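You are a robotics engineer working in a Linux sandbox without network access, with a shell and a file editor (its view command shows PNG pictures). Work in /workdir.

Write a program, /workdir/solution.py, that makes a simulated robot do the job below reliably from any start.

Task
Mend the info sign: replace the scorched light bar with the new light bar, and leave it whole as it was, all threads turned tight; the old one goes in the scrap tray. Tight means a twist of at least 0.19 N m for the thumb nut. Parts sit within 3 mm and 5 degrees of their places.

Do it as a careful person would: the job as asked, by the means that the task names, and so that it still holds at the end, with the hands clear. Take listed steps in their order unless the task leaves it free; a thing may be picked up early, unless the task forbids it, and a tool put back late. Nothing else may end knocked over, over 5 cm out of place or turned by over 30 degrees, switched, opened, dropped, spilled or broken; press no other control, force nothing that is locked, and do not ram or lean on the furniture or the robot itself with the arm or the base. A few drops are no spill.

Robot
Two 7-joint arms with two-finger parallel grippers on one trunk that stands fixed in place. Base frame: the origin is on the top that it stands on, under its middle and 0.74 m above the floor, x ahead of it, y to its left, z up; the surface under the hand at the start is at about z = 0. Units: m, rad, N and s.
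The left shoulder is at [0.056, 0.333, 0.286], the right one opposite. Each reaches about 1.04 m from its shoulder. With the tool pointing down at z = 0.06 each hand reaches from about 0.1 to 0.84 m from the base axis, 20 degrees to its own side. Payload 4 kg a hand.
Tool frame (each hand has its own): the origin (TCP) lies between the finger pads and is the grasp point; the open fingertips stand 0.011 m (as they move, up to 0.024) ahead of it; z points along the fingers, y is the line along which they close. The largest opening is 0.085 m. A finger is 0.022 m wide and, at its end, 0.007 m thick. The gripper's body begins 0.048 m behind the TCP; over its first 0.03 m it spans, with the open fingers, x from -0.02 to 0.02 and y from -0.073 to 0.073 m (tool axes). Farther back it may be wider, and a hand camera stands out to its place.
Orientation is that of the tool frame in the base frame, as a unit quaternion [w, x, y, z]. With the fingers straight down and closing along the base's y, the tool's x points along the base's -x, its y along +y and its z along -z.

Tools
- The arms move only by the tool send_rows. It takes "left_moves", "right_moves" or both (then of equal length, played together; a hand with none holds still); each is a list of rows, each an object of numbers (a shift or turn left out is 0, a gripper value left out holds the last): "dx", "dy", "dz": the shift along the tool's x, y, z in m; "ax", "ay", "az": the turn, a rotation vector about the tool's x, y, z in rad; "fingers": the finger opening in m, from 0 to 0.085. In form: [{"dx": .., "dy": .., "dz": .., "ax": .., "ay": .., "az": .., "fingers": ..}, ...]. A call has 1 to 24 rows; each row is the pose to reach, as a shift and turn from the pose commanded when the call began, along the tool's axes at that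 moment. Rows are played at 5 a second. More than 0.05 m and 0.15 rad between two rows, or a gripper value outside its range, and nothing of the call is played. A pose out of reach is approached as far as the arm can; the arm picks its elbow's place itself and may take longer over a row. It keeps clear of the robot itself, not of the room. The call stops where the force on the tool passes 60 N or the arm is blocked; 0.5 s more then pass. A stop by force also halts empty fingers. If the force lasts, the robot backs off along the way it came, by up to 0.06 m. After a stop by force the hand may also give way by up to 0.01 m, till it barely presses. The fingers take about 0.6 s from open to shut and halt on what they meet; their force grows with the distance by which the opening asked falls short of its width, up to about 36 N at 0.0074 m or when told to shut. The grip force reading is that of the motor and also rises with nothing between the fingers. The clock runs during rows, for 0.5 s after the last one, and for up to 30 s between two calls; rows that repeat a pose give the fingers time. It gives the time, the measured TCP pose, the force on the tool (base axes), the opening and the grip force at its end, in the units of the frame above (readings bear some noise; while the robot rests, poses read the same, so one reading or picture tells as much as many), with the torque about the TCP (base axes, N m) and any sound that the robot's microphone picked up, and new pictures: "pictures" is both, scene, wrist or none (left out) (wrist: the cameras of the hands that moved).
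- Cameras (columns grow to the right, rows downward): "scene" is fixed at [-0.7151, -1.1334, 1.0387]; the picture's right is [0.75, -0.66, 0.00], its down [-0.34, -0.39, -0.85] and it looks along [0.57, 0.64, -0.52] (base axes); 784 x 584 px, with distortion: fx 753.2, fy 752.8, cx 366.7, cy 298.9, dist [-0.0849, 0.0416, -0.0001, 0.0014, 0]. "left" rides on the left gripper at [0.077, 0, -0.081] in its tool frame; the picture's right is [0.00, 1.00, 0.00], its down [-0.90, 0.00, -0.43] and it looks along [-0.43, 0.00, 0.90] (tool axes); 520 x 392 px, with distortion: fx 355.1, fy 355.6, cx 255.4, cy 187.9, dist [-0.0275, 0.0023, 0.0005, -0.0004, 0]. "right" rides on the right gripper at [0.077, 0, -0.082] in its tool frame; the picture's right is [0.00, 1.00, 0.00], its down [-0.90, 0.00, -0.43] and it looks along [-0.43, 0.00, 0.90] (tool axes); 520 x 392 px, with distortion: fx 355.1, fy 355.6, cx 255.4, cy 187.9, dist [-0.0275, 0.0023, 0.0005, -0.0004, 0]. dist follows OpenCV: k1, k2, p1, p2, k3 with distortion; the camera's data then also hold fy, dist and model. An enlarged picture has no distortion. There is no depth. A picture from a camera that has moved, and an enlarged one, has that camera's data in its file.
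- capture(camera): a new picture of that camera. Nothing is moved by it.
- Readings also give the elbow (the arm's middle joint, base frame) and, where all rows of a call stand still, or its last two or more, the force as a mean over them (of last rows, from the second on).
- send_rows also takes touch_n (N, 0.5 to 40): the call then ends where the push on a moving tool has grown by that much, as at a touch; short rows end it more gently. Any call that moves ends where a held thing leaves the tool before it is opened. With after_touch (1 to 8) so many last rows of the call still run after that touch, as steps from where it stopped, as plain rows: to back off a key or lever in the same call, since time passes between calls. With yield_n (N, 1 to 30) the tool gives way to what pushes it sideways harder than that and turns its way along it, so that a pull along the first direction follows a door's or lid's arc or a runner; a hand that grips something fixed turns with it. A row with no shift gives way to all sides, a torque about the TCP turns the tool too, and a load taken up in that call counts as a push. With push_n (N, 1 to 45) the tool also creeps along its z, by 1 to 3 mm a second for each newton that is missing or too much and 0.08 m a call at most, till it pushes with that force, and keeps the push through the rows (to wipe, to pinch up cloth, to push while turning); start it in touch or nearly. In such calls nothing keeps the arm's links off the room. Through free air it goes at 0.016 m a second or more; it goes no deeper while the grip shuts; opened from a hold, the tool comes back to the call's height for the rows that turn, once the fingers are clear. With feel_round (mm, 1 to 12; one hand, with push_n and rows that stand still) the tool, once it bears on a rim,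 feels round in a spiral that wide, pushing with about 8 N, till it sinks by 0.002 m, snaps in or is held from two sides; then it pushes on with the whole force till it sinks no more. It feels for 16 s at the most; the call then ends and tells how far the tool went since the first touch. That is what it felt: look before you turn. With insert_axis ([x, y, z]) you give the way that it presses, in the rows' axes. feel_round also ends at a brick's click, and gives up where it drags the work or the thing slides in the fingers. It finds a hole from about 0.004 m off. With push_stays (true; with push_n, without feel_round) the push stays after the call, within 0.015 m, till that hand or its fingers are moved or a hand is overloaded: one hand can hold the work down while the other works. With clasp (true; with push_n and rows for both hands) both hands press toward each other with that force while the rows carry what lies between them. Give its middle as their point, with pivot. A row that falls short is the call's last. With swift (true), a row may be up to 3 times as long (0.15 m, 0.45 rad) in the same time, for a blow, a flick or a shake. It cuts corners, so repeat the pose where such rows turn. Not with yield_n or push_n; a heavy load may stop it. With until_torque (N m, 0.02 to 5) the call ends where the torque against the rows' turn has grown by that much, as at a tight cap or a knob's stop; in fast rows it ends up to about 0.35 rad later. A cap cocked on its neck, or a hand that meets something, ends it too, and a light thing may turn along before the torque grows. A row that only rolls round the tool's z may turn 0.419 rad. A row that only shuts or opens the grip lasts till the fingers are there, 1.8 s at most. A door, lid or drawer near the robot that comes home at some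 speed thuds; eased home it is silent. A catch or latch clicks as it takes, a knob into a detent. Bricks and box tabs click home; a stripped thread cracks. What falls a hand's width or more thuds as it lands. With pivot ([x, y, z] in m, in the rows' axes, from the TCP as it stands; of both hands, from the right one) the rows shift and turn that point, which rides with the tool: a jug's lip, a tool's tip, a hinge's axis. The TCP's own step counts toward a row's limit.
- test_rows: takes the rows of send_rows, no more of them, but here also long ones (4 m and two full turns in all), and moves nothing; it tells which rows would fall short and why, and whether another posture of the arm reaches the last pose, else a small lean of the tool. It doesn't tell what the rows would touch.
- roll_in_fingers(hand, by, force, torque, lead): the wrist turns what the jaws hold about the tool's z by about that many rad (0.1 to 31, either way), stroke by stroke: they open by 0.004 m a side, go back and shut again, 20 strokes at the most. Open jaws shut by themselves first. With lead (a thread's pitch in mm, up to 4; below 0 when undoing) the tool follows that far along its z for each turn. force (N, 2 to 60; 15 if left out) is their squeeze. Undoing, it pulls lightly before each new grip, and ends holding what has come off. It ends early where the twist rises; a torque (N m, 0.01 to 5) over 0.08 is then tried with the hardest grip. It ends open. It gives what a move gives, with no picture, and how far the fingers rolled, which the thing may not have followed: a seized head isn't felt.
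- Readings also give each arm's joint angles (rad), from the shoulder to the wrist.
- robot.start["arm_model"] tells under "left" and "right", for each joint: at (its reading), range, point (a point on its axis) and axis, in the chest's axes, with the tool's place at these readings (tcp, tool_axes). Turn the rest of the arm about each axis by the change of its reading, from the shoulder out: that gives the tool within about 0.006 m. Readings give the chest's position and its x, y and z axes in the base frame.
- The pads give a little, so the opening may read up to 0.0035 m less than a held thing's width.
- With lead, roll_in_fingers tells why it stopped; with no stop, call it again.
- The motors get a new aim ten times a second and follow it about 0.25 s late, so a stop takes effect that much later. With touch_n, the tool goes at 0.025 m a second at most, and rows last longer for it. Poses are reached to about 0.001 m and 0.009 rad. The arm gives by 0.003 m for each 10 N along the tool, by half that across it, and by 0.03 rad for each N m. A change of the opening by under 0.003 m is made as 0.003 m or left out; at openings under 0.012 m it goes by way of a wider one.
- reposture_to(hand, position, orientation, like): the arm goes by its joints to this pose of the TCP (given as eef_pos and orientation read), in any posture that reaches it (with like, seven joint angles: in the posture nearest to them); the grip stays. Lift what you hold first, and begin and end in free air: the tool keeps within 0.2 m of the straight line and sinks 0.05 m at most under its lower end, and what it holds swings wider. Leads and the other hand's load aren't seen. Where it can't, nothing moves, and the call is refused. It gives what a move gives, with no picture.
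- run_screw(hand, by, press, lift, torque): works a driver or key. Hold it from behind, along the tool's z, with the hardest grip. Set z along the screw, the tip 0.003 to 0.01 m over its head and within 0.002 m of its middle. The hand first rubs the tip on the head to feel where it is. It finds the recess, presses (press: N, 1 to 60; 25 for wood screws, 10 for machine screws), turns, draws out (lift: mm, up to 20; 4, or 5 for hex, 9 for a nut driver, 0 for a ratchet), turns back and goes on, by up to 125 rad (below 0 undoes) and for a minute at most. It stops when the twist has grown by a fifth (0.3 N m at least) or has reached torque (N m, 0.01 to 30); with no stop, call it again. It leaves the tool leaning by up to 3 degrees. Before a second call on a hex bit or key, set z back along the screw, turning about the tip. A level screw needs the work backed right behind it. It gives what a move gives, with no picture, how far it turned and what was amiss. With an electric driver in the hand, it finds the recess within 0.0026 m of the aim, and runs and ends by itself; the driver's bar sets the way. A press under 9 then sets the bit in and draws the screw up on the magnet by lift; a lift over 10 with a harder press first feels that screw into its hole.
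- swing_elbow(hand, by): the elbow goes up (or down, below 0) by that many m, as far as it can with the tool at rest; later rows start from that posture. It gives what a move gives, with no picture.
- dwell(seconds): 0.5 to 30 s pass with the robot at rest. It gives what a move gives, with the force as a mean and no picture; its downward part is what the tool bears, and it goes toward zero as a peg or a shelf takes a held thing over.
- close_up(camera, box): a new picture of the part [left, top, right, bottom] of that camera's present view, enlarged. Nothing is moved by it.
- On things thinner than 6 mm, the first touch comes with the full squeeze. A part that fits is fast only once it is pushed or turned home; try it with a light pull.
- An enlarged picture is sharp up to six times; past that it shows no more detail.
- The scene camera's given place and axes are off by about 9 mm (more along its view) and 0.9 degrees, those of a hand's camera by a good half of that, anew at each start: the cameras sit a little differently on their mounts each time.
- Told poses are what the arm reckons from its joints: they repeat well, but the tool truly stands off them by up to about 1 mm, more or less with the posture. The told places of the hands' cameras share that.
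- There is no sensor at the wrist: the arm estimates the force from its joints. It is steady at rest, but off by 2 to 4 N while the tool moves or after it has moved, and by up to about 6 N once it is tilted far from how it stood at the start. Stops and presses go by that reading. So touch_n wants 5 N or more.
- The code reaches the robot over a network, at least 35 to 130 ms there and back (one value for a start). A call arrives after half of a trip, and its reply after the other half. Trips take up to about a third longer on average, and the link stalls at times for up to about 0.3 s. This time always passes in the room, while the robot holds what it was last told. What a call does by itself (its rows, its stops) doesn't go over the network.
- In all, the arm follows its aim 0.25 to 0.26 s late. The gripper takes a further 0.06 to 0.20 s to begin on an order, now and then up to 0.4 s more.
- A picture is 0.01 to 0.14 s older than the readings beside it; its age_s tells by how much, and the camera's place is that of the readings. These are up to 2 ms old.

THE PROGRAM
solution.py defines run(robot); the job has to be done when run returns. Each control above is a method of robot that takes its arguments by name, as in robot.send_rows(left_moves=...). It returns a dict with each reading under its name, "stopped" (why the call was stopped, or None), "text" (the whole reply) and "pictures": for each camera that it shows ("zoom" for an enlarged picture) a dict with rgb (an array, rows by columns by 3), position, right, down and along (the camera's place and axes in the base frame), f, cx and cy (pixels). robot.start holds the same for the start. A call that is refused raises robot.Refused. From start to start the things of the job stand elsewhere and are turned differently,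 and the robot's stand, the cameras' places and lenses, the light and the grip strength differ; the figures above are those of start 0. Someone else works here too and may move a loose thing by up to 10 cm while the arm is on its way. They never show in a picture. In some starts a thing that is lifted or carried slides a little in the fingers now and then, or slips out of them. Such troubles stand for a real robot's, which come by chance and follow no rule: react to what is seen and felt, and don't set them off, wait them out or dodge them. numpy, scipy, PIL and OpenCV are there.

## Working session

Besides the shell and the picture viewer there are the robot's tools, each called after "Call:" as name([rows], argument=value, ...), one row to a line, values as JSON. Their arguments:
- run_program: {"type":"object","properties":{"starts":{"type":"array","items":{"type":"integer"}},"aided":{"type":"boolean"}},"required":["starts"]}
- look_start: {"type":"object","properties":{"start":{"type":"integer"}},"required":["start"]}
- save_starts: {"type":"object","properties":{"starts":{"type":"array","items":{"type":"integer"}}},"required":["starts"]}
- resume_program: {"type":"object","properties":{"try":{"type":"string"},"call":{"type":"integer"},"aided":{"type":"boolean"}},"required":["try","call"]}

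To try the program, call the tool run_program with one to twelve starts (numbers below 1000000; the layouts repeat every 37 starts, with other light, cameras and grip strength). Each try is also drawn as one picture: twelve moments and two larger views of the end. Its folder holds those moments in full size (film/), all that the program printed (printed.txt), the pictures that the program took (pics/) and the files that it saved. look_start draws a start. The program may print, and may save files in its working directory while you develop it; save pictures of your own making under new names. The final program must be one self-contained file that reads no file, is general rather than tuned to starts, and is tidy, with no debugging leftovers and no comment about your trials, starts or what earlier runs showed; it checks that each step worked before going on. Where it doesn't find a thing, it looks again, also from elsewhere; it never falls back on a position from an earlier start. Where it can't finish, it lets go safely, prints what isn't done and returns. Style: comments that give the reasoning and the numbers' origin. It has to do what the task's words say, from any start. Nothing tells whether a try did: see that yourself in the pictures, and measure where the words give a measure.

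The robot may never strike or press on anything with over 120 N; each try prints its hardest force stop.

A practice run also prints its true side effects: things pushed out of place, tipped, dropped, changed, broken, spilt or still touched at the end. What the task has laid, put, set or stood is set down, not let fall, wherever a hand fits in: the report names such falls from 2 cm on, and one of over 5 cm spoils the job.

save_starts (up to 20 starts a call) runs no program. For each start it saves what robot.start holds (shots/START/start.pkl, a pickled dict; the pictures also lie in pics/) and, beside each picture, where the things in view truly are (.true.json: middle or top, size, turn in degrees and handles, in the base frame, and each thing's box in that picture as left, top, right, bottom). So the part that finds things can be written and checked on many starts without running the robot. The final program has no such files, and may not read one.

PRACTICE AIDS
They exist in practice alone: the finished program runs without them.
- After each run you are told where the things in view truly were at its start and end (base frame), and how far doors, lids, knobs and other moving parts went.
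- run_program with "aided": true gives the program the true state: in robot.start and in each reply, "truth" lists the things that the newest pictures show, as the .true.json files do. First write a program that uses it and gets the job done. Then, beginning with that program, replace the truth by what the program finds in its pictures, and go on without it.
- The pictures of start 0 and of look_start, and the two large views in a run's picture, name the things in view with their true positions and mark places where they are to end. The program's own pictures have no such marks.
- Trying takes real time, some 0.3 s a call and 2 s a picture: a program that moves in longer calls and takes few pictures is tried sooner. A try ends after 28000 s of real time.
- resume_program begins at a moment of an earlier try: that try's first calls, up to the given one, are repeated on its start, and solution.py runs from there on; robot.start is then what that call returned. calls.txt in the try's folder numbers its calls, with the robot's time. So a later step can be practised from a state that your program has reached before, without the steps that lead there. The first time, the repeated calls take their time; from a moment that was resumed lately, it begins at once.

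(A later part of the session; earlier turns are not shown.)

```bash
cd /workdir; ls; wc -l src/*.py; cat src/a_geometry.py src/b_shapes.py
```

```text
dev
pics
runs
shots
solution.py
src
src_027
src_040
start0
   65 src/a_geometry.py
  170 src/b_shapes.py
  281 src/c_vision.py
  300 src/d_arm.py
  866 src/e_job.py
 1682 total
import functools
import itertools

import cv2
import numpy as np
from scipy.spatial.transform import Rotation

MM = 0.001
DEG = np.pi / 180
UP = np.array([0.0, 0.0, 1.0])


# ---------------------------------------------------------------- geometry
# A pose is a 4 x 4 matrix; lengths are in m, in the base frame unless said otherwise.

def motion(shift=(0, 0, 0), turn=(0, 0, 0)):
    pose = np.eye(4)
    pose[:3, :3] = cv2.Rodrigues(np.array(turn, float))[0]
    pose[:3, 3] = shift
    return pose


def level(x, y, z=0.0, yaw=0.0):
    return motion((x, y, z), (0, 0, yaw))


def inverse(pose):
    back = np.eye(4)
    back[:3, :3] = pose[:3, :3].T
    back[:3, 3] = -pose[:3, :3].T @ pose[:3, 3]
    return back


def apply(pose, points):
    return np.asarray(points, float) @ pose[:3, :3].T + pose[:3, 3]


def shifted(pose, by):
    return motion(by) @ pose


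def raised(pose, height):
    return shifted(pose, height * UP)


def step_between(start, end):
    """Shift and rotation vector that lead from one pose to another, in the first one's axes."""
    step = inverse(start) @ end
    return np.r_[step[:3, 3], Rotation.from_matrix(step[:3, :3]).as_rotvec()]


def yaw_of(pose):
    return np.arctan2(pose[1, 0] - pose[0, 1], pose[0, 0] + pose[1, 1])


def tilt_of(pose):
    return np.arccos(np.clip(pose[2, 2], -1, 1))


def wrap(angle):
    return (angle + np.pi) % (2 * np.pi) - np.pi


def length(vector):
    return np.linalg.norm(vector, axis=-1)


# ---------------------------------------------------------------- the parts
# Sizes were measured in the hand cameras' pictures. A part's origin lies under its middle, at
# the height of its underside; x runs along its length, and the dot of the "i" is towards +y.

RED, GREEN, BLUE, WARMTH, REDNESS, BRASS = range(6)    # the channels in which edges are sought

RIM_Z = 0.040           # top of the housing's rim and lugs: the frame lies here
FACE_Z = 0.036          # the face lies in a recess, flush with the rim
SLOT_Z = 0.005          # the bars lie on the housing's floor
SLOT_YS = (-0.046, 0.0, 0.046)
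STUD_X, STUD_TOP = 0.145, 0.054
EAR = 0.005             # thickness of the frame's ears, on which the nuts bear
RAIL_Y, RAIL_WIDTH, RAIL_TOP = 0.0785, 0.013, 0.013
NUT_RADIUS, NUT_HEIGHT = 0.0125, 0.016
BAR = np.array([0.18, 0.018, 0.015])
LED_XS = (np.arange(8) - 3.5) * 0.022
TRAY_FLOOR, TRAY_TOP = 0.004, 0.028
SHEET_WIDTH, SHEET_TOP, SHEET_LEAN, SHEET_FOOT = 0.42, 0.265, 0.135, 0.195


def rectangle(half_x, half_y, x=0.0, y=0.0):
    return np.array([(-1, -1), (1, -1), (1, 1), (-1, 1), (-1, -1)]) * (half_x, half_y) + (x, y)


def circle(radius, x=0.0, y=0.0):
    angles = np.linspace(0, 2 * np.pi, 73)
    return radius * np.c_[np.cos(angles), np.sin(angles)] + (x, y)


def along(path, gap):
    """Evenly spaced points on a path, and its direction at each."""
    path = np.asarray(path, float)
    legs = np.diff(path, axis=0)
    marks = np.r_[0, np.cumsum(length(legs))]
    count = max(1, round(marks[-1] / gap))
    places = (np.arange(count) + 0.5) * marks[-1] / count
    leg = np.searchsorted(marks, places) - 1
    ways = legs[leg] / length(legs[leg])[:, None]
    return path[leg] + ways * (places - marks[leg])[:, None], ways


def outline(path, low, high, channel, sign, gap=0.004):
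    """Points along an edge: x, y, outward normal, heights of the wall's foot and top, the channel
    that shows the edge, and whether the inside (left of the path) is higher (+1) or lower in it."""
    points, ways = along(path, gap)
    return np.c_[points, ways[:, 1], -ways[:, 0], np.tile((low, high, channel, sign), (len(points), 1))]


def both_ends(edges):
    return np.r_[edges, edges * (-1, -1, -1, -1, 1, 1, 1, 1)]


def box(half_x, half_y, low, high, x=0.0, y=0.0):
    return [(x - half_x, y - half_y, low), (x + half_x, y + half_y, high)]


class Shape:
    """What a part looks like: its edges, and boxes that stand for its body. `turn` is the angle
    after which it looks the same again. `freedom` holds a fit back in those of the six directions
    that its edges tell badly, and `slack` widens the tolerance for an outline that is only rough."""

    def __init__(self, edges, boxes, turn=2 * np.pi, freedom=(1, 1, 1, 1, 1, 1), slack=1):
        self.edges = np.vstack([np.zeros((0, 8)), *edges])
        self.boxes = np.array(boxes, float).reshape(-1, 2, 3)
        self.turn, self.freedom, self.slack = turn, np.array(freedom), slack
        self.size = tuple(self.boxes.ravel())

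    def at(self, pose):
        """The same shape at a level pose, in which it is turned little or end for end."""
        edges, turn = self.edges.copy(), level(0, 0, 0, yaw_of(pose))[:2, :2]
        edges[:, :2] = edges[:, :2] @ turn.T + pose[:2, 3]
        edges[:, 2:4] = edges[:, 2:4] @ turn.T
        edges[:, 4:6] += pose[2, 3]
        return Shape([edges], np.sort(self.boxes * (*np.sign(np.diag(turn)), 1), 1) + pose[:3, 3])

    def corners(self):
        return np.array([corner for low, high in self.boxes for corner in itertools.product(*zip(low, high))])

    def __add__(self, other):
        return Shape([self.edges, other.edges], np.r_[self.boxes, other.boxes])

    def seen_from(self, eye):
        """The outline's points, their directions, and their channels and signs. A wall that faces
        the eye is bounded by its foot, one that faces away by its top."""
        edges = self.edges
        facing = np.sum((eye[:2] - edges[:, :2]) * edges[:, 2:4], 1) > 0
        return (np.c_[edges[:, :2], np.where(facing, edges[:, 4], edges[:, 5])],
                np.c_[-edges[:, 3], edges[:, 2], np.zeros(len(edges))], edges[:, 6:])


class Drum(Shape):
    """A convex shape: from any side, its outline is the hull of its two rims."""

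    def seen_from(self, eye):
        rims = np.r_[self.edges[:, [0, 1, 4]], self.edges[:, [0, 1, 5]]]
        turned = Rotation.align_vectors([UP], [eye])[0].apply(rims)
        image = turned[:, :2] / (length(eye) - turned[:, 2:])
        hull = cv2.convexHull(image.astype(np.float32), returnPoints=False).ravel()
        points, ways = along(rims[np.r_[hull, hull[0]]], 0.002)
        return points, ways, np.tile(self.edges[0, 6:], (len(points), 1))


# The frame's corners are bevelled, which shortens its walls by about 0.4 mm at either end.
FRAME = Shape(
    [outline(rectangle(0.1119, 0.0719)[::-1], 0.0005, 0.0127, RED, -1),
     both_ends(outline([(0.125, 0.022), (0.125, 0.085), (-0.125, 0.085), (-0.125, 0.022)],
                       0.0005, 0.0127, RED, -1)),
     both_ends(outline([(0.130, -0.018), (0.160, -0.018), (0.160, 0.018), (0.130, 0.018)],
                       0.0005, 0.0048, RED, -1))],
    [box(0.125, 0.0065, 0, RAIL_TOP, y=y) for y in (-RAIL_Y, RAIL_Y)]
    + [box(0.0065, 0.085, 0, RAIL_TOP, x=x) for x in (-0.1185, 0.1185)]
    + [box(0.0175, 0.018, 0, EAR, x=x) for x in (-0.1425, 0.1425)])
FACE = Shape(
    [outline(circle(0.064), 0.004, 0.004, RED, -1),
     outline(rectangle(0.0108, 0.0298, y=-0.015), 0.004, 0.0215, RED, 1),
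     outline(circle(0.0119, y=0.036), 0.004, 0.0215, RED, 1)],
    [box(0.1215, 0.0815, 0, 0.004), box(0.011, 0.030, 0.004, 0.0215, y=-0.015),
     box(0.009, 0.009, 0.004, 0.0215, y=0.036)])
# The nut's top has a chamfer, so its outline lies a little lower. Its edge shifts by a pixel with
# what lies behind it, and one view tells neither its height nor its tilt.
NUT = Drum([outline(circle(NUT_RADIUS), 0, NUT_HEIGHT - 0.0006, BRASS, 1, gap=0.0015)],
           [box(0.009, 0.009, 0, NUT_HEIGHT)], turn=0, freedom=(1, 1, 0.25, 0.01, 0.01, 0.001), slack=1.5)
SIGN = FRAME.at(level(0, 0, RIM_Z)) + FACE.at(level(0, 0, FACE_Z))
# The housing's bright walls mirror the bench, so its outline is always that of its top.
HOUSING = Shape(
    [both_ends(outline([(0.125, 0.022), (0.125, 0.085), (-0.125, 0.085), (-0.125, 0.022)],
                       RIM_Z, RIM_Z, WARMTH, -1)),
     both_ends(outline([(0.130, -0.018), (0.1596, -0.018), (0.1596, 0.018), (0.130, 0.018)],
                       0.0396, 0.0396, WARMTH, -1))],
    [box(0.003, 0.085, 0, RIM_Z, x=x) for x in (-0.122, 0.122)]
    + [box(0.125, 0.003, 0, RIM_Z, y=y) for y in (-0.082, 0.082)]
    + [box(0.017, 0.018, 0, 0.0396, x=x) for x in (-0.1425, 0.1425)])
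CRADLES = Shape(
    [both_ends(outline([(0.070, -0.0126), (0.0936, -0.0126), (0.0936, 0.0126), (0.070, 0.0126),
                        (0.070, 0.0096), (0.0906, 0.0096), (0.0906, -0.0096), (0.070, -0.0096),
                        (0.070, -0.0126)], 0, 0.0075, RED, -1, gap=0.002))],
    [box(0.011, 0.0015, 0, 0.007, x=x, y=y) for x in (-0.082, 0.082) for y in (-0.0111, 0.0111)]
    + [box(0.0015, 0.0126, 0, 0.007, x=x) for x in (-0.0921, 0.0921)])
# A bar's walls mirror their surroundings, but its white top stands out everywhere.
bar_outline = functools.partial(outline, low=BAR[2], high=BAR[2], channel=BLUE)
bar_shape = functools.partial(Shape, boxes=[box(*BAR[:2] / 2, 0, BAR[2])], turn=np.pi, freedom=(1, 1, 1, 0.05, 1, 1))
NEW_BAR = bar_shape([bar_outline(rectangle(0.0894, 0.0084), sign=1, gap=0.006)]
                    + [bar_outline(rectangle(0.0036, 0.0037, x=x), sign=-1, gap=0.0036) for x in LED_XS])
# Of the scorched bar only the ends are white; the burn lies between them, and the diodes are dark.
OLD_BAR = bar_shape([both_ends(np.vstack([
    bar_outline([(0.066, -0.0085), (0.0897, -0.0085), (0.0897, 0.0085), (0.066, 0.0085)], sign=1),
    bar_outline([(0.075, -0.0037), (0.0806, -0.0037), (0.0806, 0.0037), (0.075, 0.0037)], sign=-1, gap=0.002),
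    bar_outline(rectangle(0.0036, 0.0038, x=LED_XS[-2]), sign=-1, gap=0.0036, channel=RED),
    bar_outline([(-0.0715, -0.0035), (-0.067, -0.0057), (-0.0617, -0.0074),
                 (0.0617, -0.0074), (0.067, -0.0057), (0.0715, -0.0035)], sign=-1)]))])
# A bar on its side or back shows bare metal, which is mostly brighter than what lies beside it.
# Either way it is within 1.5 mm of a square rod.
ROD = BAR[1:].mean()
BARE_BAR = bar_shape([outline(rectangle(0.0895, ROD / 2), ROD, ROD, BLUE, 1)], slack=1.5)
# The tray narrows under its rim, so the foot of a wall looks higher than it is.
TRAY = Shape([both_ends(outline(side, 0.006, TRAY_TOP - MM, REDNESS, 1, gap=0.005))
              for side in ([(-0.11, -0.0545), (0.11, -0.0545)], [(0.1195, -0.045), (0.1195, 0.045)])],
             [box(0.0015, 0.054, 0, TRAY_TOP - MM, x=x) for x in (-0.118, 0.118)]
             + [box(0.119, 0.0015, 0, TRAY_TOP - MM, y=y) for y in (-0.053, 0.053)],
             turn=np.pi, freedom=(1, 1, 0.005, 0.005, 0.005, 1), slack=2)
# The leaflet is an A3 sheet that leans back towards +y; its origin is the middle of its foot.
LEAFLET = Shape(
    [outline([(-SHEET_WIDTH / 2, 0), (SHEET_WIDTH / 2, 0)], 0, 0, BLUE, 1, gap=0.01),
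     outline([(SHEET_WIDTH / 2, SHEET_LEAN), (-SHEET_WIDTH / 2, SHEET_LEAN)], SHEET_TOP, SHEET_TOP,
             BLUE, 1, gap=0.01)]
    + [outline([(side * SHEET_WIDTH / 2, share * SHEET_LEAN + side * y) for y in (-MM, MM)],
               share * SHEET_TOP, share * SHEET_TOP, BLUE, 1)
       for side in (-1, 1) for share in np.linspace(0.02, 0.98, 25)], [], slack=2)
```

```bash
cd /workdir; cat src/c_vision.py
```

```text
# ---------------------------------------------------------------- seeing

class Camera:
    """What is learnt about a camera: how it truly sits on its mount, and its colour cast."""

    def __init__(self):
        self.mount = np.eye(4)
        self.gain = np.ones(3, np.float32)


def finger_reach(opening):
    """How far the fingertips stand ahead of the TCP (the linkage swings them on an arc)."""
    return np.interp(opening, (0.025, 0.05, 0.085), (0.024, 0.021, 0.011))


class View:
    def __init__(self, picture, camera, tool=None, opening=0.0):
        self.camera, self.tool = camera, tool
        self.told = np.eye(4)
        self.told[:3] = np.transpose([picture[key] for key in ("right", "down", "along", "position")])
        self.focal = np.array([picture["f"], picture.get("fy", picture["f"])])
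        self.centre = np.array([picture["cx"], picture["cy"]])
        self.dist = np.r_[picture.get("dist", []), np.zeros(4)][:4]
        self.rgb = np.asarray(picture["rgb"], np.float32) / 255
        self.size = np.array(self.rgb.shape[1::-1])
        self.opening = opening
        self.refresh()

    def refresh(self):
        """Works out what depends on the camera's calibration."""
        self.pose = self.told @ self.camera.mount
        red, green, blue = cv2.split(cv2.GaussianBlur(self.rgb * self.camera.gain, (0, 0), 0.7))
        # Wood has 1.38 times as much green as blue, brass far more. That channel is capped, so that
        # a nut's dark wall and bright top look alike.
        self.channels = np.array([red, green, blue, (red - blue) / (red + blue + 0.05),
                                  (red - green) / (red + green + 0.05),
                                  np.minimum(1.5 * (green - 1.38 * blue), 0.12)])
        self.clear = np.ones(self.rgb.shape[:2], np.uint8)
        if self.tool is not None:
            self.mask_fingers()

    def mask_fingers(self):
        tip, inner = finger_reach(self.opening), self.opening / 2
        pad = [(x, y, z) for x in (-0.012, 0.012) for y in (inner - 0.001, inner + 0.009)
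               for z in (tip + 0.001, tip - 0.04)]
        pad += [(x, inner + 0.016, tip - 0.010) for x in (-0.012, 0.012)]
        pad += [(x, inner + 0.022, tip - 0.040) for x in (-0.014, 0.014)]
        link = [(x, y, z) for x in (-0.02, 0.02) for y, z in (
            (inner, tip - 0.036), (inner + 0.022, tip - 0.036), (0.5 * inner + 0.05, -0.045),
            (0.002, -0.055), (0.07, -0.06))]
        for corners, side in itertools.product((pad, link), (1, -1)):
            pixels = self.project(apply(self.tool, np.multiply(corners, (1, side, 1))), lens=False)
            cv2.fillConvexPoly(self.clear, cv2.convexHull(pixels.astype(np.int32)), 0)

    def project(self, points, pose=None, lens=True):
        local = apply(inverse(self.pose if pose is None else pose), points)
        flat = local[..., :2] / np.maximum(local[..., 2:], 0.005)
        if lens:
            k1, k2, p1, p2 = self.dist
            x, y = flat[..., 0], flat[..., 1]
            r2 = np.minimum(x * x + y * y, 2.0)
            flat = flat * (1 + k1 * r2 + k2 * r2 * r2)[..., None] + np.stack(
                [2 * p1 * x * y + p2 * (r2 + 2 * x * x), p1 * (r2 + 2 * y * y) + 2 * p2 * x * y], -1)
        return flat * self.focal + self.centre

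    def shows(self, pixels, border=1):
        inside = np.all((pixels > border) & (pixels < self.size - 1 - border), -1)
        column, row = np.moveaxis(np.clip(pixels, 0, self.size - 1).astype(int), -1, 0)
        return inside & (self.clear[row, column] > 0)

    def sample(self, channel, pixels):
        return cv2.remap(self.channels[channel], pixels.astype(np.float32), None, cv2.INTER_LINEAR,
                         borderMode=cv2.BORDER_REPLICATE)


class Thing:
    """A shape at a pose. After a fit, `shown` is the number of its edge points in view, and
    `support` the share of them that were found where that pose puts them."""

    def __init__(self, shape, pose, name=""):
        self.shape, self.pose, self.name = shape, pose, name
        self.support, self.shown = 0.0, 0
        self.rest = 0.0      # the height at which it lies level; None if that isn't known
        self.lost = False

    def gaps(self, points):
        """The distance from each point to its body."""
        local = apply(inverse(self.pose), points)
        return np.min([length(local - np.clip(local, low, high)) for low, high in self.shape.boxes], 0)

    def hides(self, eye, points):
        """Which lines from the eye to the points pass through its body."""
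        back = inverse(self.pose)
        start = apply(back, eye)
        ray = apply(back, points) - start
        shrunk = self.shape.boxes + np.array([[0.4 * MM], [-0.4 * MM]])
        ends = (shrunk - start)[:, :, None] / np.where(abs(ray) < 1e-9, 1e-9, ray)
        enter, leave = ends.min(1).max(-1), ends.max(1).min(-1)
        return np.any((enter < leave) & (enter < 1) & (leave > 0), 0)


def hidden(view, points, things):
    """Which points lie behind any of the things."""
    behind = np.zeros(len(points), bool)
    for thing in things:
        behind |= thing.hides(view.pose[:3, 3], points)
    return behind


def visible_edges(view, thing, others):
    """A thing's outline in a view: points in its own frame, their pixels, the outward normals in
    the picture, channels and signs."""
    points, ways, kinds = thing.shape.seen_from(apply(inverse(thing.pose), view.pose[:3, 3]))
    world = apply(thing.pose, points)
    pixels = view.project(world)
    keep = view.shows(pixels, 3) & ~hidden(view, world, [thing, *others])
    ahead = view.project(apply(thing.pose, points + MM * ways))[keep] - pixels[keep]
    normals = np.c_[-ahead[:, 1], ahead[:, 0]] / length(ahead)[:, None]
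    return points[keep], pixels[keep], normals, kinds[keep, 0].astype(int), kinds[keep, 1]


def find_edges(view, pixels, normals, channels, signs, reach):
    """How far out along each normal the strongest edge of the right sign lies (pixels), and its
    steepness (change per pixel)."""
    steps = np.arange(-reach - 1.5, reach + 1.6, 0.5)
    line = pixels[:, None] + normals[:, None] * steps[:, None]
    values = np.zeros(line.shape[:2], np.float32)
    for channel in np.unique(channels):
        values[channels == channel] = view.sample(channel, line[channels == channel])
    slope = (values[:, :-4] + values[:, 1:-3] - values[:, 3:-1] - values[:, 4:]) * signs[:, None] / 3
    slope *= view.shows(line[:, :-4]) & view.shows(line[:, 4:])
    steps = steps[2:-2]
    peak = (slope[:, 1:-1] >= slope[:, :-2]) & (slope[:, 1:-1] > slope[:, 2:])
    best = np.argmax(peak * slope[:, 1:-1] * (1 - 0.5 * (steps[1:-1] / reach) ** 2), 1)
    rows = np.arange(len(best))
    before, top, after = (slope[rows, best + k] for k in range(3))
    between = 0.25 * (before - after) / np.minimum(before - 2 * top + after, -1e-6)
    bloom = 0.17 * signs * (channels <= BLUE)    # blur moves an edge towards its dark side
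    return steps[best + 1] + np.clip(between, -0.25, 0.25) - bloom, top * peak[rows, best]


FAINT = 0.012       # the least steepness that counts as an edge: about three times the grain's
LYING = np.array([50 * MM, 50 * MM, 1 * MM, 0.2 * DEG, 0.2 * DEG, 30 * DEG])
LOOSE = np.array([50 * MM, 50 * MM, 20 * MM, 10 * DEG, 10 * DEG, 30 * DEG])
MOUNT = np.array([5 * MM] * 3 + [0.6 * DEG] * 3)    # the stated error of a hand camera's place


def fit(thing, views, spread=LYING, reach=12, others=(), calibrate=False):
    """Moves a thing until its edges lie on those in the views (robust Gauss-Newton, with the search
    narrowing from `reach` pixels). `spread` is how far it may plausibly be from its present pose,
    in its own axes. With `calibrate`, the mount of the views' camera is solved for as well."""
    start, camera = thing.pose, views[0].camera if calibrate else None
    spread = np.r_[spread * thing.shape.freedom, MOUNT if calibrate else []]
    state = np.zeros(len(spread))
    if calibrate:
        state[6:] = step_between(np.eye(4), camera.mount)

    def project(view, points, state):
        pose = view.told @ motion(state[6:9], state[9:]) if calibrate else view.pose
        return view.project(apply(start @ motion(state[:3], state[3:6]), points), pose)

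    finest = 2 * thing.shape.slack
    for reach in [*np.geomspace(reach, finest, 2 + int(2 * np.log2(reach / finest))), finest]:
        slopes, misses, trusts = [np.zeros((0, len(state)))], [[]], [[]]
        for view in views:
            points, pixels, normals, channels, signs = visible_edges(view, thing, others)
            if len(points):
                miss, steepness = find_edges(view, pixels, normals, channels, signs, round(reach))
                slopes.append(np.transpose([
                    np.sum((project(view, points, state + nudge) - pixels) * normals, 1) / 1e-5
                    for nudge in 1e-5 * np.eye(len(state))]))
                misses.append(miss)
                trusts.append((steepness > FAINT) * np.minimum(steepness / (4 * FAINT), 1))
        slopes, misses, trusts = np.vstack(slopes), np.hstack(misses), np.hstack(trusts)
        change = np.zeros(len(state))
        for scale in np.geomspace(reach, max(reach / 6, 0.4), 6):
            # Neighbouring points share their errors, so each counts as good to 1 pixel only.
            weights = trusts / (1 + ((misses - slopes @ change) / scale) ** 2) ** 2
            change = np.linalg.solve(slopes.T * weights @ slopes + np.diag(spread ** -2.0),
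                                     slopes.T * weights @ misses - state / spread ** 2)
        state += change
        thing.pose = start @ motion(state[:3], state[3:6])
        if calibrate:
            camera.mount = motion(state[6:9], state[9:])
            for view in views:
                view.pose = view.told @ camera.mount
    thing.shown = len(misses)
    thing.support = np.sum((trusts > 0) & (abs(misses - slopes @ change) < 0.6 * finest)) / max(thing.shown, 1)
    return thing


class Plan:
    """A map of part of the bench seen from straight above; rows run along y, columns along x."""

    def __init__(self, low, high, cell):
        self.low, self.high, self.cell = np.array(low, float), high, cell
        self.xy = np.stack(np.meshgrid(*[np.arange(a, b, cell) for a, b in zip(low, high)]), -1)

    @classmethod
    def round(cls, point, reach):
        return cls(point[:2] - reach, point[:2] + reach, 0.002)

    def points(self, height=0.0):
        return np.dstack([self.xy, np.full(self.xy.shape[:2], height)])

    def pixels(self, view, height):
        return view.project(self.points(height))

    def at(self, layer, points):
        """A layer's values under some points; nothing is known beyond the map."""
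        cells = np.round((np.asarray(points)[..., :2] - self.low) / self.cell).astype(int)
        within = np.clip(cells, 0, np.array(layer.shape[::-1]) - 1)
        return layer[within[..., 1], within[..., 0]] * np.all(cells == within, -1)

    def slopes(self, views, channel, height, others):
        """The direction of edges at that height, averaged over the views: what lies at another
        height shifts from view to view and fades."""
        total, count = np.zeros(self.xy.shape), 0
        for view in views:
            pixels = self.pixels(view, height)
            shown = view.shows(pixels)
            shown[shown] = ~hidden(view, self.points(height)[shown], others)
            shown = cv2.erode(shown.astype(np.uint8), np.ones((5, 5)))[..., None]
            picture = cv2.GaussianBlur(view.sample(channel, pixels), (0, 0), 1.0)
            slope = np.dstack(np.gradient(picture)[::-1])
            total = total + shown * slope / (length(slope)[..., None] + 1.5 * FAINT)
            count = count + shown
        return cv2.GaussianBlur((total / np.maximum(count, 1)).astype(np.float32), (0, 0), 0.8)


def search(shape, views, plan, height=0.0, others=(), most=4):
    """The level poses on a plan at which a shape's outline best agrees with the edges in the views,
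    best first."""
    edges = shape.edges
    layers = np.c_[edges[:, 6], np.round(edges[:, 5] / 0.03)]
    groups = [edges[np.all(layers == layer, 1)] for layer in np.unique(layers, axis=0)]
    fields = [plan.slopes(views, int(group[0, 6]), height + group[:, 4:6].mean(), others) for group in groups]
    half = int(length(edges[:, :2]).max() / plan.cell) + 2
    fields = [np.pad(field, ((half, half), (half, half), (0, 0))) for field in fields]
    yaws = np.linspace(0, shape.turn, int(shape.turn * half / 2.5) + 1, endpoint=False)
    best, best_yaw = np.full(plan.xy.shape[:2], -1.0), np.zeros(plan.xy.shape[:2])
    for yaw in yaws:
        rotation, score = level(0, 0, 0, yaw)[:2, :2].T, 0
        for group, field in zip(groups, fields):
            columns, rows = np.round(group[:, :2] @ rotation / plan.cell).astype(int).T + half
            pattern = np.zeros((2 * half + 1, 2 * half + 1, 2), np.float32)
            np.add.at(pattern, (rows, columns), -group[:, 7:] * group[:, 2:4] @ rotation / len(edges))
            score = score + cv2.matchTemplate(field, pattern, cv2.TM_CCORR)
        best_yaw[score > best] = yaw
        best = np.maximum(best, score)
    poses = []
    for _ in range(most):
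        peak = np.unravel_index(np.argmax(best), best.shape)
        poses.append(level(*plan.xy[peak], height, best_yaw[peak]))
        covered = abs(apply(inverse(poses[-1]), plan.points())[..., :2]) < abs(edges[:, :2]).max(0) + plan.cell
        best[covered.all(-1)] = -1
    return poses


def balance_colours(camera, views):
    """Most of what a hand sees is the wooden bench; the colour cast is undone by giving that wood
    the colour it has in neutral light."""
    colours = np.vstack([view.rgb[view.clear > 0][::7] for view in views])
    warm = colours[colours[:, 0] > 1.2 * colours[:, 2]]
    camera.gain = (np.array([0.60, 0.51, 0.37]) / np.median(warm, 0)).astype(np.float32)
    for view in views:
        view.refresh()


def bare_bench(views, plan):
    """Where most of the views that show a spot show wood."""
    votes = np.zeros(plan.xy.shape[:2])
    for view in views:
        pixels = plan.pixels(view, 0.0)
        red, warmth, redness = (view.sample(channel, pixels) for channel in (RED, WARMTH, REDNESS))
        grain = np.sqrt(np.maximum(cv2.blur(red * red, (5, 5)) - cv2.blur(red, (5, 5)) ** 2, 0)) / (red + 0.05)
        wood = (abs(warmth - 0.23) < 0.1) & (abs(redness - 0.078) < 0.035) & (red > 0.25) & (grain < 0.1)
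        votes += view.shows(pixels) * np.where(wood, 1.01, -1)
    return votes > 0
```

```bash
cd /workdir; cat src/d_arm.py
```

```text
# ---------------------------------------------------------------- the arms
# Lengths and limits are those of the robot's arm model. The right arm mirrors the left one.

SHOULDER = np.array([0.06, 0.33, 0.286])
UPPER_ARM, FOREARM, HAND = 0.4208, 0.3144, 0.3095
CRANK = 0.012           # the upper arm lies this far beside the shoulder and the forearm
JOINT_ENDS = np.array([3.054, 2.199, 3.054, 2.531, 3.054, 2.042, 3.054])
OPEN = 0.085
CRUISE = 0.085          # things are carried this high: the sign with its nuts stands 0.061 high
SHORTFALL = 0.004       # fingers that touch something this near to their aim still get a grip
ROLL_STEP = 0.41        # the most that a row may roll round the tool's z
ROW_KEYS = ("dx", "dy", "dz", "ax", "ay", "az")


class Trouble(Exception):
    """Something went otherwise than planned. The step is looked at afresh and tried again."""


def pointing_down(x, y, z, yaw, tilt=0.0):
    """A tool pose whose camera looks along `yaw`. A tilt above zero leans the wrist that way too,
    which lifts the camera."""
    return level(x, y, z, yaw) @ motion(turn=(0, np.pi + tilt, 0))


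def aimed_at(point, height, yaw, tilt):
    """The tool pose, at a height, whose camera has a point in the middle of its picture."""
    tool = pointing_down(0, 0, height, yaw, tilt)
    eye, ray = apply(tool, (0.077, 0, -0.082)), tool[:3, :3] @ (-0.43, 0, 0.90)    # as it is mounted
    return shifted(tool, point - eye - ray * (point[2] - eye[2]) / ray[2])


def turns(axis, angles):
    return Rotation.from_rotvec(np.outer(angles, np.eye(3)[axis])).as_matrix()


def gap_to_line(points, start, end):
    way = end - start
    share = np.sum((points - start) * way, -1) / np.sum(way * way, -1)
    return length(points - start - np.clip(share, 0, 1)[..., None] * way)


def hand_balls(opening):
    """Balls (x, y, z in the tool's frame, radius) that stand for fingers, knuckles, wrist, camera."""
    tip = finger_reach(opening) - 0.004
    half = [(x, opening / 2 + 0.004, tip, 0.004) for x in (-0.007, 0.007)]
    half += [(0, opening / 2 + 0.006, tip - 0.025, 0.011), (0, 0.03 + 0.27 * opening, -0.062, 0.024)]
    wrist = [(0, 0, -back, 0.05) for back in (0.11, 0.17, 0.24, HAND)]
    return np.r_[half, np.multiply(half, (1, -1, 1, 1)), wrist, [(0.08, 0, -0.095, 0.035)]]


class Room:
    """What the arms keep clear of, besides each other."""

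    # The arms' columns, and the foot and pole of the mast between them: two ends and a radius.
    POSTS = [(SHOULDER * (1, side, 0), SHOULDER * (1, side, 1), 0.055) for side in (1, -1)] + [
        (np.zeros(3), 0.09 * UP, 0.07), (0.09 * UP, np.array([-0.15, 0, 0.9]), 0.04)]

    def __init__(self):
        self.leaflet = None

    def lowest_flight(self):
        """Until it is known where the leaflet stands, everything passes over its top."""
        return CRUISE - 0.017 if self.leaflet else SHEET_TOP + 0.04

    def gaps(self, points, things=()):
        gaps = np.min([gap_to_line(points, *ends) - radius for *ends, radius in self.POSTS], 0)
        if self.leaflet:
            x, y, z = np.moveaxis(apply(inverse(self.leaflet.pose), points), -1, 0)
            before = (z * SHEET_LEAN - y * SHEET_TOP) / np.hypot(SHEET_LEAN, SHEET_TOP)
            outside = np.max([abs(x) - SHEET_WIDTH / 2, before, y - SHEET_FOOT, z - SHEET_TOP], 0)
            gaps = np.minimum(gaps, outside - 0.01)
        low = points[..., 2] < 0.15
        for thing in things:
            gaps[low] = np.minimum(gaps[low], thing.gaps(points[low]))
        return gaps


class Arm:
    def __init__(self, robot, name, room):
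        self.robot, self.name, self.room = robot, name, room
        self.side = 1 if name == "left" else -1
        self.mirror = np.diag([1.0, self.side, 1.0, 1.0])
        self.shoulder = SHOULDER * (1, self.side, 1)
        self.camera, self.other = Camera(), None
        self.resting = self.postures(pointing_down(0.2, self.side * 0.62, 0.45, -self.side * np.pi / 2))[0]
        self.load, self.hold = None, None    # the part in the fingers, and its pose in the tool's frame
        self.shunned = []                    # poses that it failed to get to
        self.read(robot.start)

    def read(self, reply):
        w, x, y, z = reply[self.name + "_orientation"]
        self.pose = motion(reply[self.name + "_eef_pos"], Rotation.from_quat([x, y, z, w]).as_rotvec())
        self.joints = np.array(reply[self.name + "_joint angles"])
        self.force = np.array(reply[self.name + "_contact_force"])
        self.torque = np.array(reply[self.name + "_wrist_torque"])
        self.opening = reply[self.name + "_grip_width"]
        if self.load:
            self.load.pose = self.pose @ self.hold

    def bearing(self, point):
        x, y = point[:2] - self.shoulder[:2]
        return np.arctan2(y, x)

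    # ---- reckoning

    def postures(self, tools):
        """Joint angles that reach some tool poses with the elbow straight up."""
        tools = self.mirror @ np.reshape(tools, (-1, 4, 4)) @ self.mirror
        out = tools[:, :3, 3] - HAND * tools[:, :3, 2] - SHOULDER
        bearing = np.arctan2(out[:, 1], out[:, 0])
        bend = np.arccos(np.clip((length(out) ** 2 - UPPER_ARM ** 2 - FOREARM ** 2)
                                 / (2 * UPPER_ARM * FOREARM), -1, 1))
        lean = (np.arctan2(length(out[:, :2]), out[:, 2])
                - np.arctan2(FOREARM * np.sin(bend), UPPER_ARM + FOREARM * np.cos(bend)))
        wrist = turns(1, -lean - bend) @ turns(2, -bearing) @ tools[:, :3, :3]
        sign = np.where(wrist[:, 0, 2] < 0, -1, 1)    # of two ways, the one that rolls the forearm less
        return np.c_[-bearing, lean, 0 * lean, bend,
                     np.arctan2(sign * wrist[:, 1, 2], sign * wrist[:, 0, 2]),
                     sign * np.arccos(np.clip(wrist[:, 2, 2], -1, 1)),
                     np.arctan2(-sign * wrist[:, 2, 1], sign * wrist[:, 2, 0])]

    def chain(self, joints):
        """Elbows, wrists and tool poses at some joint angles."""
        q = np.reshape(joints, (-1, 7)).T
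        upper = turns(2, -q[0]) @ turns(1, q[1])
        fore = upper @ turns(2, q[2]) @ turns(1, q[3])
        elbows = SHOULDER + upper @ (0, CRANK, UPPER_ARM)
        wrists = elbows + fore @ (0, -CRANK, FOREARM)
        tools = np.tile(np.eye(4), (len(elbows), 1, 1))
        tools[:, :3, :3] = fore @ turns(2, q[4]) @ turns(1, q[5]) @ turns(2, q[6] - np.pi)
        tools[:, :3, 3] = wrists + HAND * tools[:, :3, 2]
        return elbows @ self.mirror[:3, :3], wrists @ self.mirror[:3, :3], self.mirror @ tools @ self.mirror

    def clearance(self, joints, balls, other_joints, things=(), floor=-np.inf):
        """For each posture, the least gap between anything else and the forearm or balls that ride
        with the tool."""
        elbows, wrists, tools = self.chain(joints)
        points = np.einsum("nij,mj->nmi", tools[:, :3, :3], balls[:, :3]) + tools[:, None, :3, 3]
        own = np.minimum(gap_to_line(points, self.shoulder, elbows[:, None]) - 0.05, points[..., 2] - floor)
        points = np.concatenate([points, np.linspace(elbows, wrists, 5, axis=1)], 1)
        elbow, wrist, tool = (place[0] for place in self.other.chain(other_joints))
        limbs = [(self.other.shoulder, elbow, 0.075), (elbow, wrist, 0.06), (wrist, tool[:3, 3], 0.12)]
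        gaps = np.min([self.room.gaps(points, things)]
                      + [gap_to_line(points, *ends) - radius for *ends, radius in limbs], 0)
        return np.minimum(np.min(own - balls[:, 3], 1), np.min(gaps - np.r_[balls[:, 3], [0.045] * 5], 1))

    def strain(self, tools, opening, things=(), lifts=(0,)):
        """How awkward it is to be at each tool pose and at some heights straight over it: 0 for
        comfortable, about 1 at a joint's end or next to an obstacle, infinite for impossible."""
        tools, balls = np.reshape(tools, (-1, 4, 4)), hand_balls(opening)
        total, first = np.zeros(len(tools)), self.postures(tools)
        floor = np.where(balls[:, 3] > 0.02, 0, -np.inf)    # only the fingers come close to the bench
        for lift in lifts:
            able = np.flatnonzero(np.isfinite(total))
            if not len(able):
                break
            joints = self.postures(raised(tools[able], lift))
            spare = np.minimum(np.min(JOINT_ENDS - abs(joints), 1), (joints[:, 3] - 0.15) / 2)
            spare[np.max(abs(joints - first[able]), 1) > 1.2] = 0    # the wrist would have to flip
            gap = np.full(len(able), -1.0)
            if np.any(spare > 0.06):
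                gap[spare > 0.06] = self.clearance(joints[spare > 0.06], balls, self.other.resting, things, floor)
            cost = (np.maximum(1 - spare / 0.35, 0) ** 2 + np.maximum(1 - gap / 0.02, 0) ** 2
                    + 0.5 * np.maximum(1 - abs(joints[:, 5]) / 0.35, 0) ** 2)    # a straight wrist
            total[able] = np.maximum(total[able], np.where(gap > 0, cost, np.inf))
        for pose in self.shunned:
            total += (length(tools[:, :2, 3] - pose[:2, 3]) < 0.05) & (tools[:, :3, 0] @ pose[:3, 0] > 0.9)
        return total

    def effort(self, tools):
        """The longest way that a joint has to go to each tool pose, in rad."""
        return np.max(abs(self.postures(tools) - self.joints), 1)

    def route(self, goal):
        """The shortest clear chain of postures to a pose, by up to two stops in the open."""
        stops = [self.joints, self.postures(goal)[0]]
        for near, far, swing, reach, height in itertools.product(
                stops[:2], stops[:2], (0, -0.35, 0.35), (0.32, 0.5), (0.14, 0.22, 0.33, 0.48)):
            ahead = self.postures(pointing_down(*self.shoulder[:2] + (reach, 0), height, 0))[0]
            stops.append(np.r_[near[0] + swing, ahead[1:6], far[6]])
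        over_ends = self.postures([raised(end, height) for end in (self.pose, goal) for height in (0.08, 0.2)])
        stops += [joints for joints in over_ends if np.all(abs(joints) < JOINT_ENDS - 0.05) and joints[3] > 0.2]
        balls, floor = hand_balls(self.opening), self.room.lowest_flight()
        if self.load:
            corners = apply(self.hold, self.load.shape.corners())
            balls = np.r_[balls, np.c_[corners, np.zeros(len(corners))]]

        def least_gap(joints):
            return self.clearance(joints, balls, self.other.joints, floor=floor).min()

        enough = min(0.01, least_gap(stops[:2]) - 0.003)
        clear = functools.cache(lambda a, b: least_gap(np.linspace(stops[a], stops[b], 40)) > enough)

        def distance(way):
            return sum(length(stops[a] - stops[b]) for a, b in zip(way, way[1:]))

        for count in range(3):
            ways = [(0, *between, 1) for between in itertools.permutations(range(2, len(stops)), count)]
            for way in sorted(ways, key=distance):
                if all(map(clear, way, way[1:])):
                    return [stops[index] for index in way]
        self.fail(goal, "finds no clear way")

    # ---- moving

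    def command(self, call, **arguments):
        """Makes a call that moves this arm, and returns why it was stopped or refused, if it was."""
        try:
            reply = call(**arguments)
        except self.robot.Refused as refusal:
            return str(refusal)
        self.read(reply)
        if self.load and self.opening < self.load.width - 0.005:
            part, self.load = self.load, None
            part.lost = True
            raise Trouble(f"the {part.name} slipped out of the fingers")
        return reply["stopped"]

    def send(self, rows, **options):
        return self.command(self.robot.send_rows, **{self.name + "_moves": rows}, **options)

    def grip(self, opening):
        if abs(opening - self.opening) > 0.002:
            self.send([{"fingers": float(opening)}])

    def slide(self, goal, step=0.04, **options):
        """Goes straight to a pose. Returns True if a touch or a stop ended the move before that."""
        while True:
            way = step_between(self.pose, goal)
            count = int(max(length(way[:3]) / step, length(way[3:]) / 0.13)) + 1
            rows = [dict(zip(ROW_KEYS, (way * k / count).tolist())) for k in range(1, min(count, 24) + 1)]
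            if self.send(rows, **options):
                return True
            if count <= 24:
                self.check_arrival(goal)
                return False

    def check_arrival(self, goal):
        """Rows that fall short aren't reported as a stop."""
        miss = step_between(self.pose, goal)
        if length(miss[:3]) > 0.006 or length(miss[3:]) > 0.05:
            self.fail(goal, "fell short of its aim")

    def fail(self, goal, how):
        """Notes a pose that wasn't reached, so that the next try prefers another."""
        self.shunned.append(goal)
        raise Trouble(f"the {self.name} arm {how}")

    def approach(self, goal, step=0.04):
        """Goes straight to a pose, slowly enough to stop at anything that is in the way."""
        if self.slide(goal, step, touch_n=8) and length(self.pose[:3, 3] - goal[:3, 3]) > SHORTFALL:
            self.fail(goal, "met something on its way")

    def lowest_point(self):
        balls = hand_balls(self.opening)
        lowest = np.min(apply(self.pose, balls[:, :3])[:, 2] - balls[:, 3])
        if self.load:
            lowest = min(lowest, apply(self.load.pose, self.load.shape.corners())[:, 2].min())
        return lowest

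    def rise(self):
        lacking = self.room.lowest_flight() + 0.017 - self.lowest_point()
        if lacking > 0.005:
            self.slide(raised(self.pose, lacking))

    def travel(self, goal):
        """Goes to a pose in the open, and arrives with the elbow up."""
        self.rise()
        if abs(self.joints[2]) > 0.3:    # long rolls swing the elbow out, and the way back would dip
            self.command(self.robot.swing_elbow, hand=self.name, by=0.3)
        stops = self.route(goal)
        for start, end in zip(stops, stops[1:]):
            # Wide swings are made in parts, or the tool would stray too far from the straight line.
            count = int(np.max(abs(end - start) / (1.2, 1.2, 2.5, 2.5, 1.5, 0.8, 2.5))) + 1
            for joints in np.linspace(start, end, count + 1)[1:]:
                tool = self.chain(joints)[2][0]
                x, y, z, w = Rotation.from_matrix(tool[:3, :3]).as_quat().tolist()
                if self.command(self.robot.reposture_to, hand=self.name, position=tool[:3, 3].tolist(),
                                orientation=[w, x, y, z], like=joints.tolist()):
                    self.fail(goal, "couldn't go its way")
        self.check_arrival(goal)

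    def rest(self):
        """Waits high up on its own side, where it is out of the other arm's way."""
        goal = self.chain(np.r_[self.resting[:6], np.clip(self.joints[6], -2, 2)])[2][0]
        if length(self.pose[:3, 3] - goal[:3, 3]) > 0.02:
            self.travel(goal)

    def look(self):
        picture = self.robot.capture(camera=self.name)["pictures"][self.name]
        return View(picture, self.camera, self.pose, self.opening)


def roll(start, end, sink=0.0):
    """Rows that roll the tool from one angle to another, while it goes `sink` along its z."""
    count = int(abs(end - start) / ROLL_STEP) + 1
    return [{"az": float(start + (end - start) * k / count), "dz": float(sink * k / count)}
            for k in range(1, count + 1)]
```

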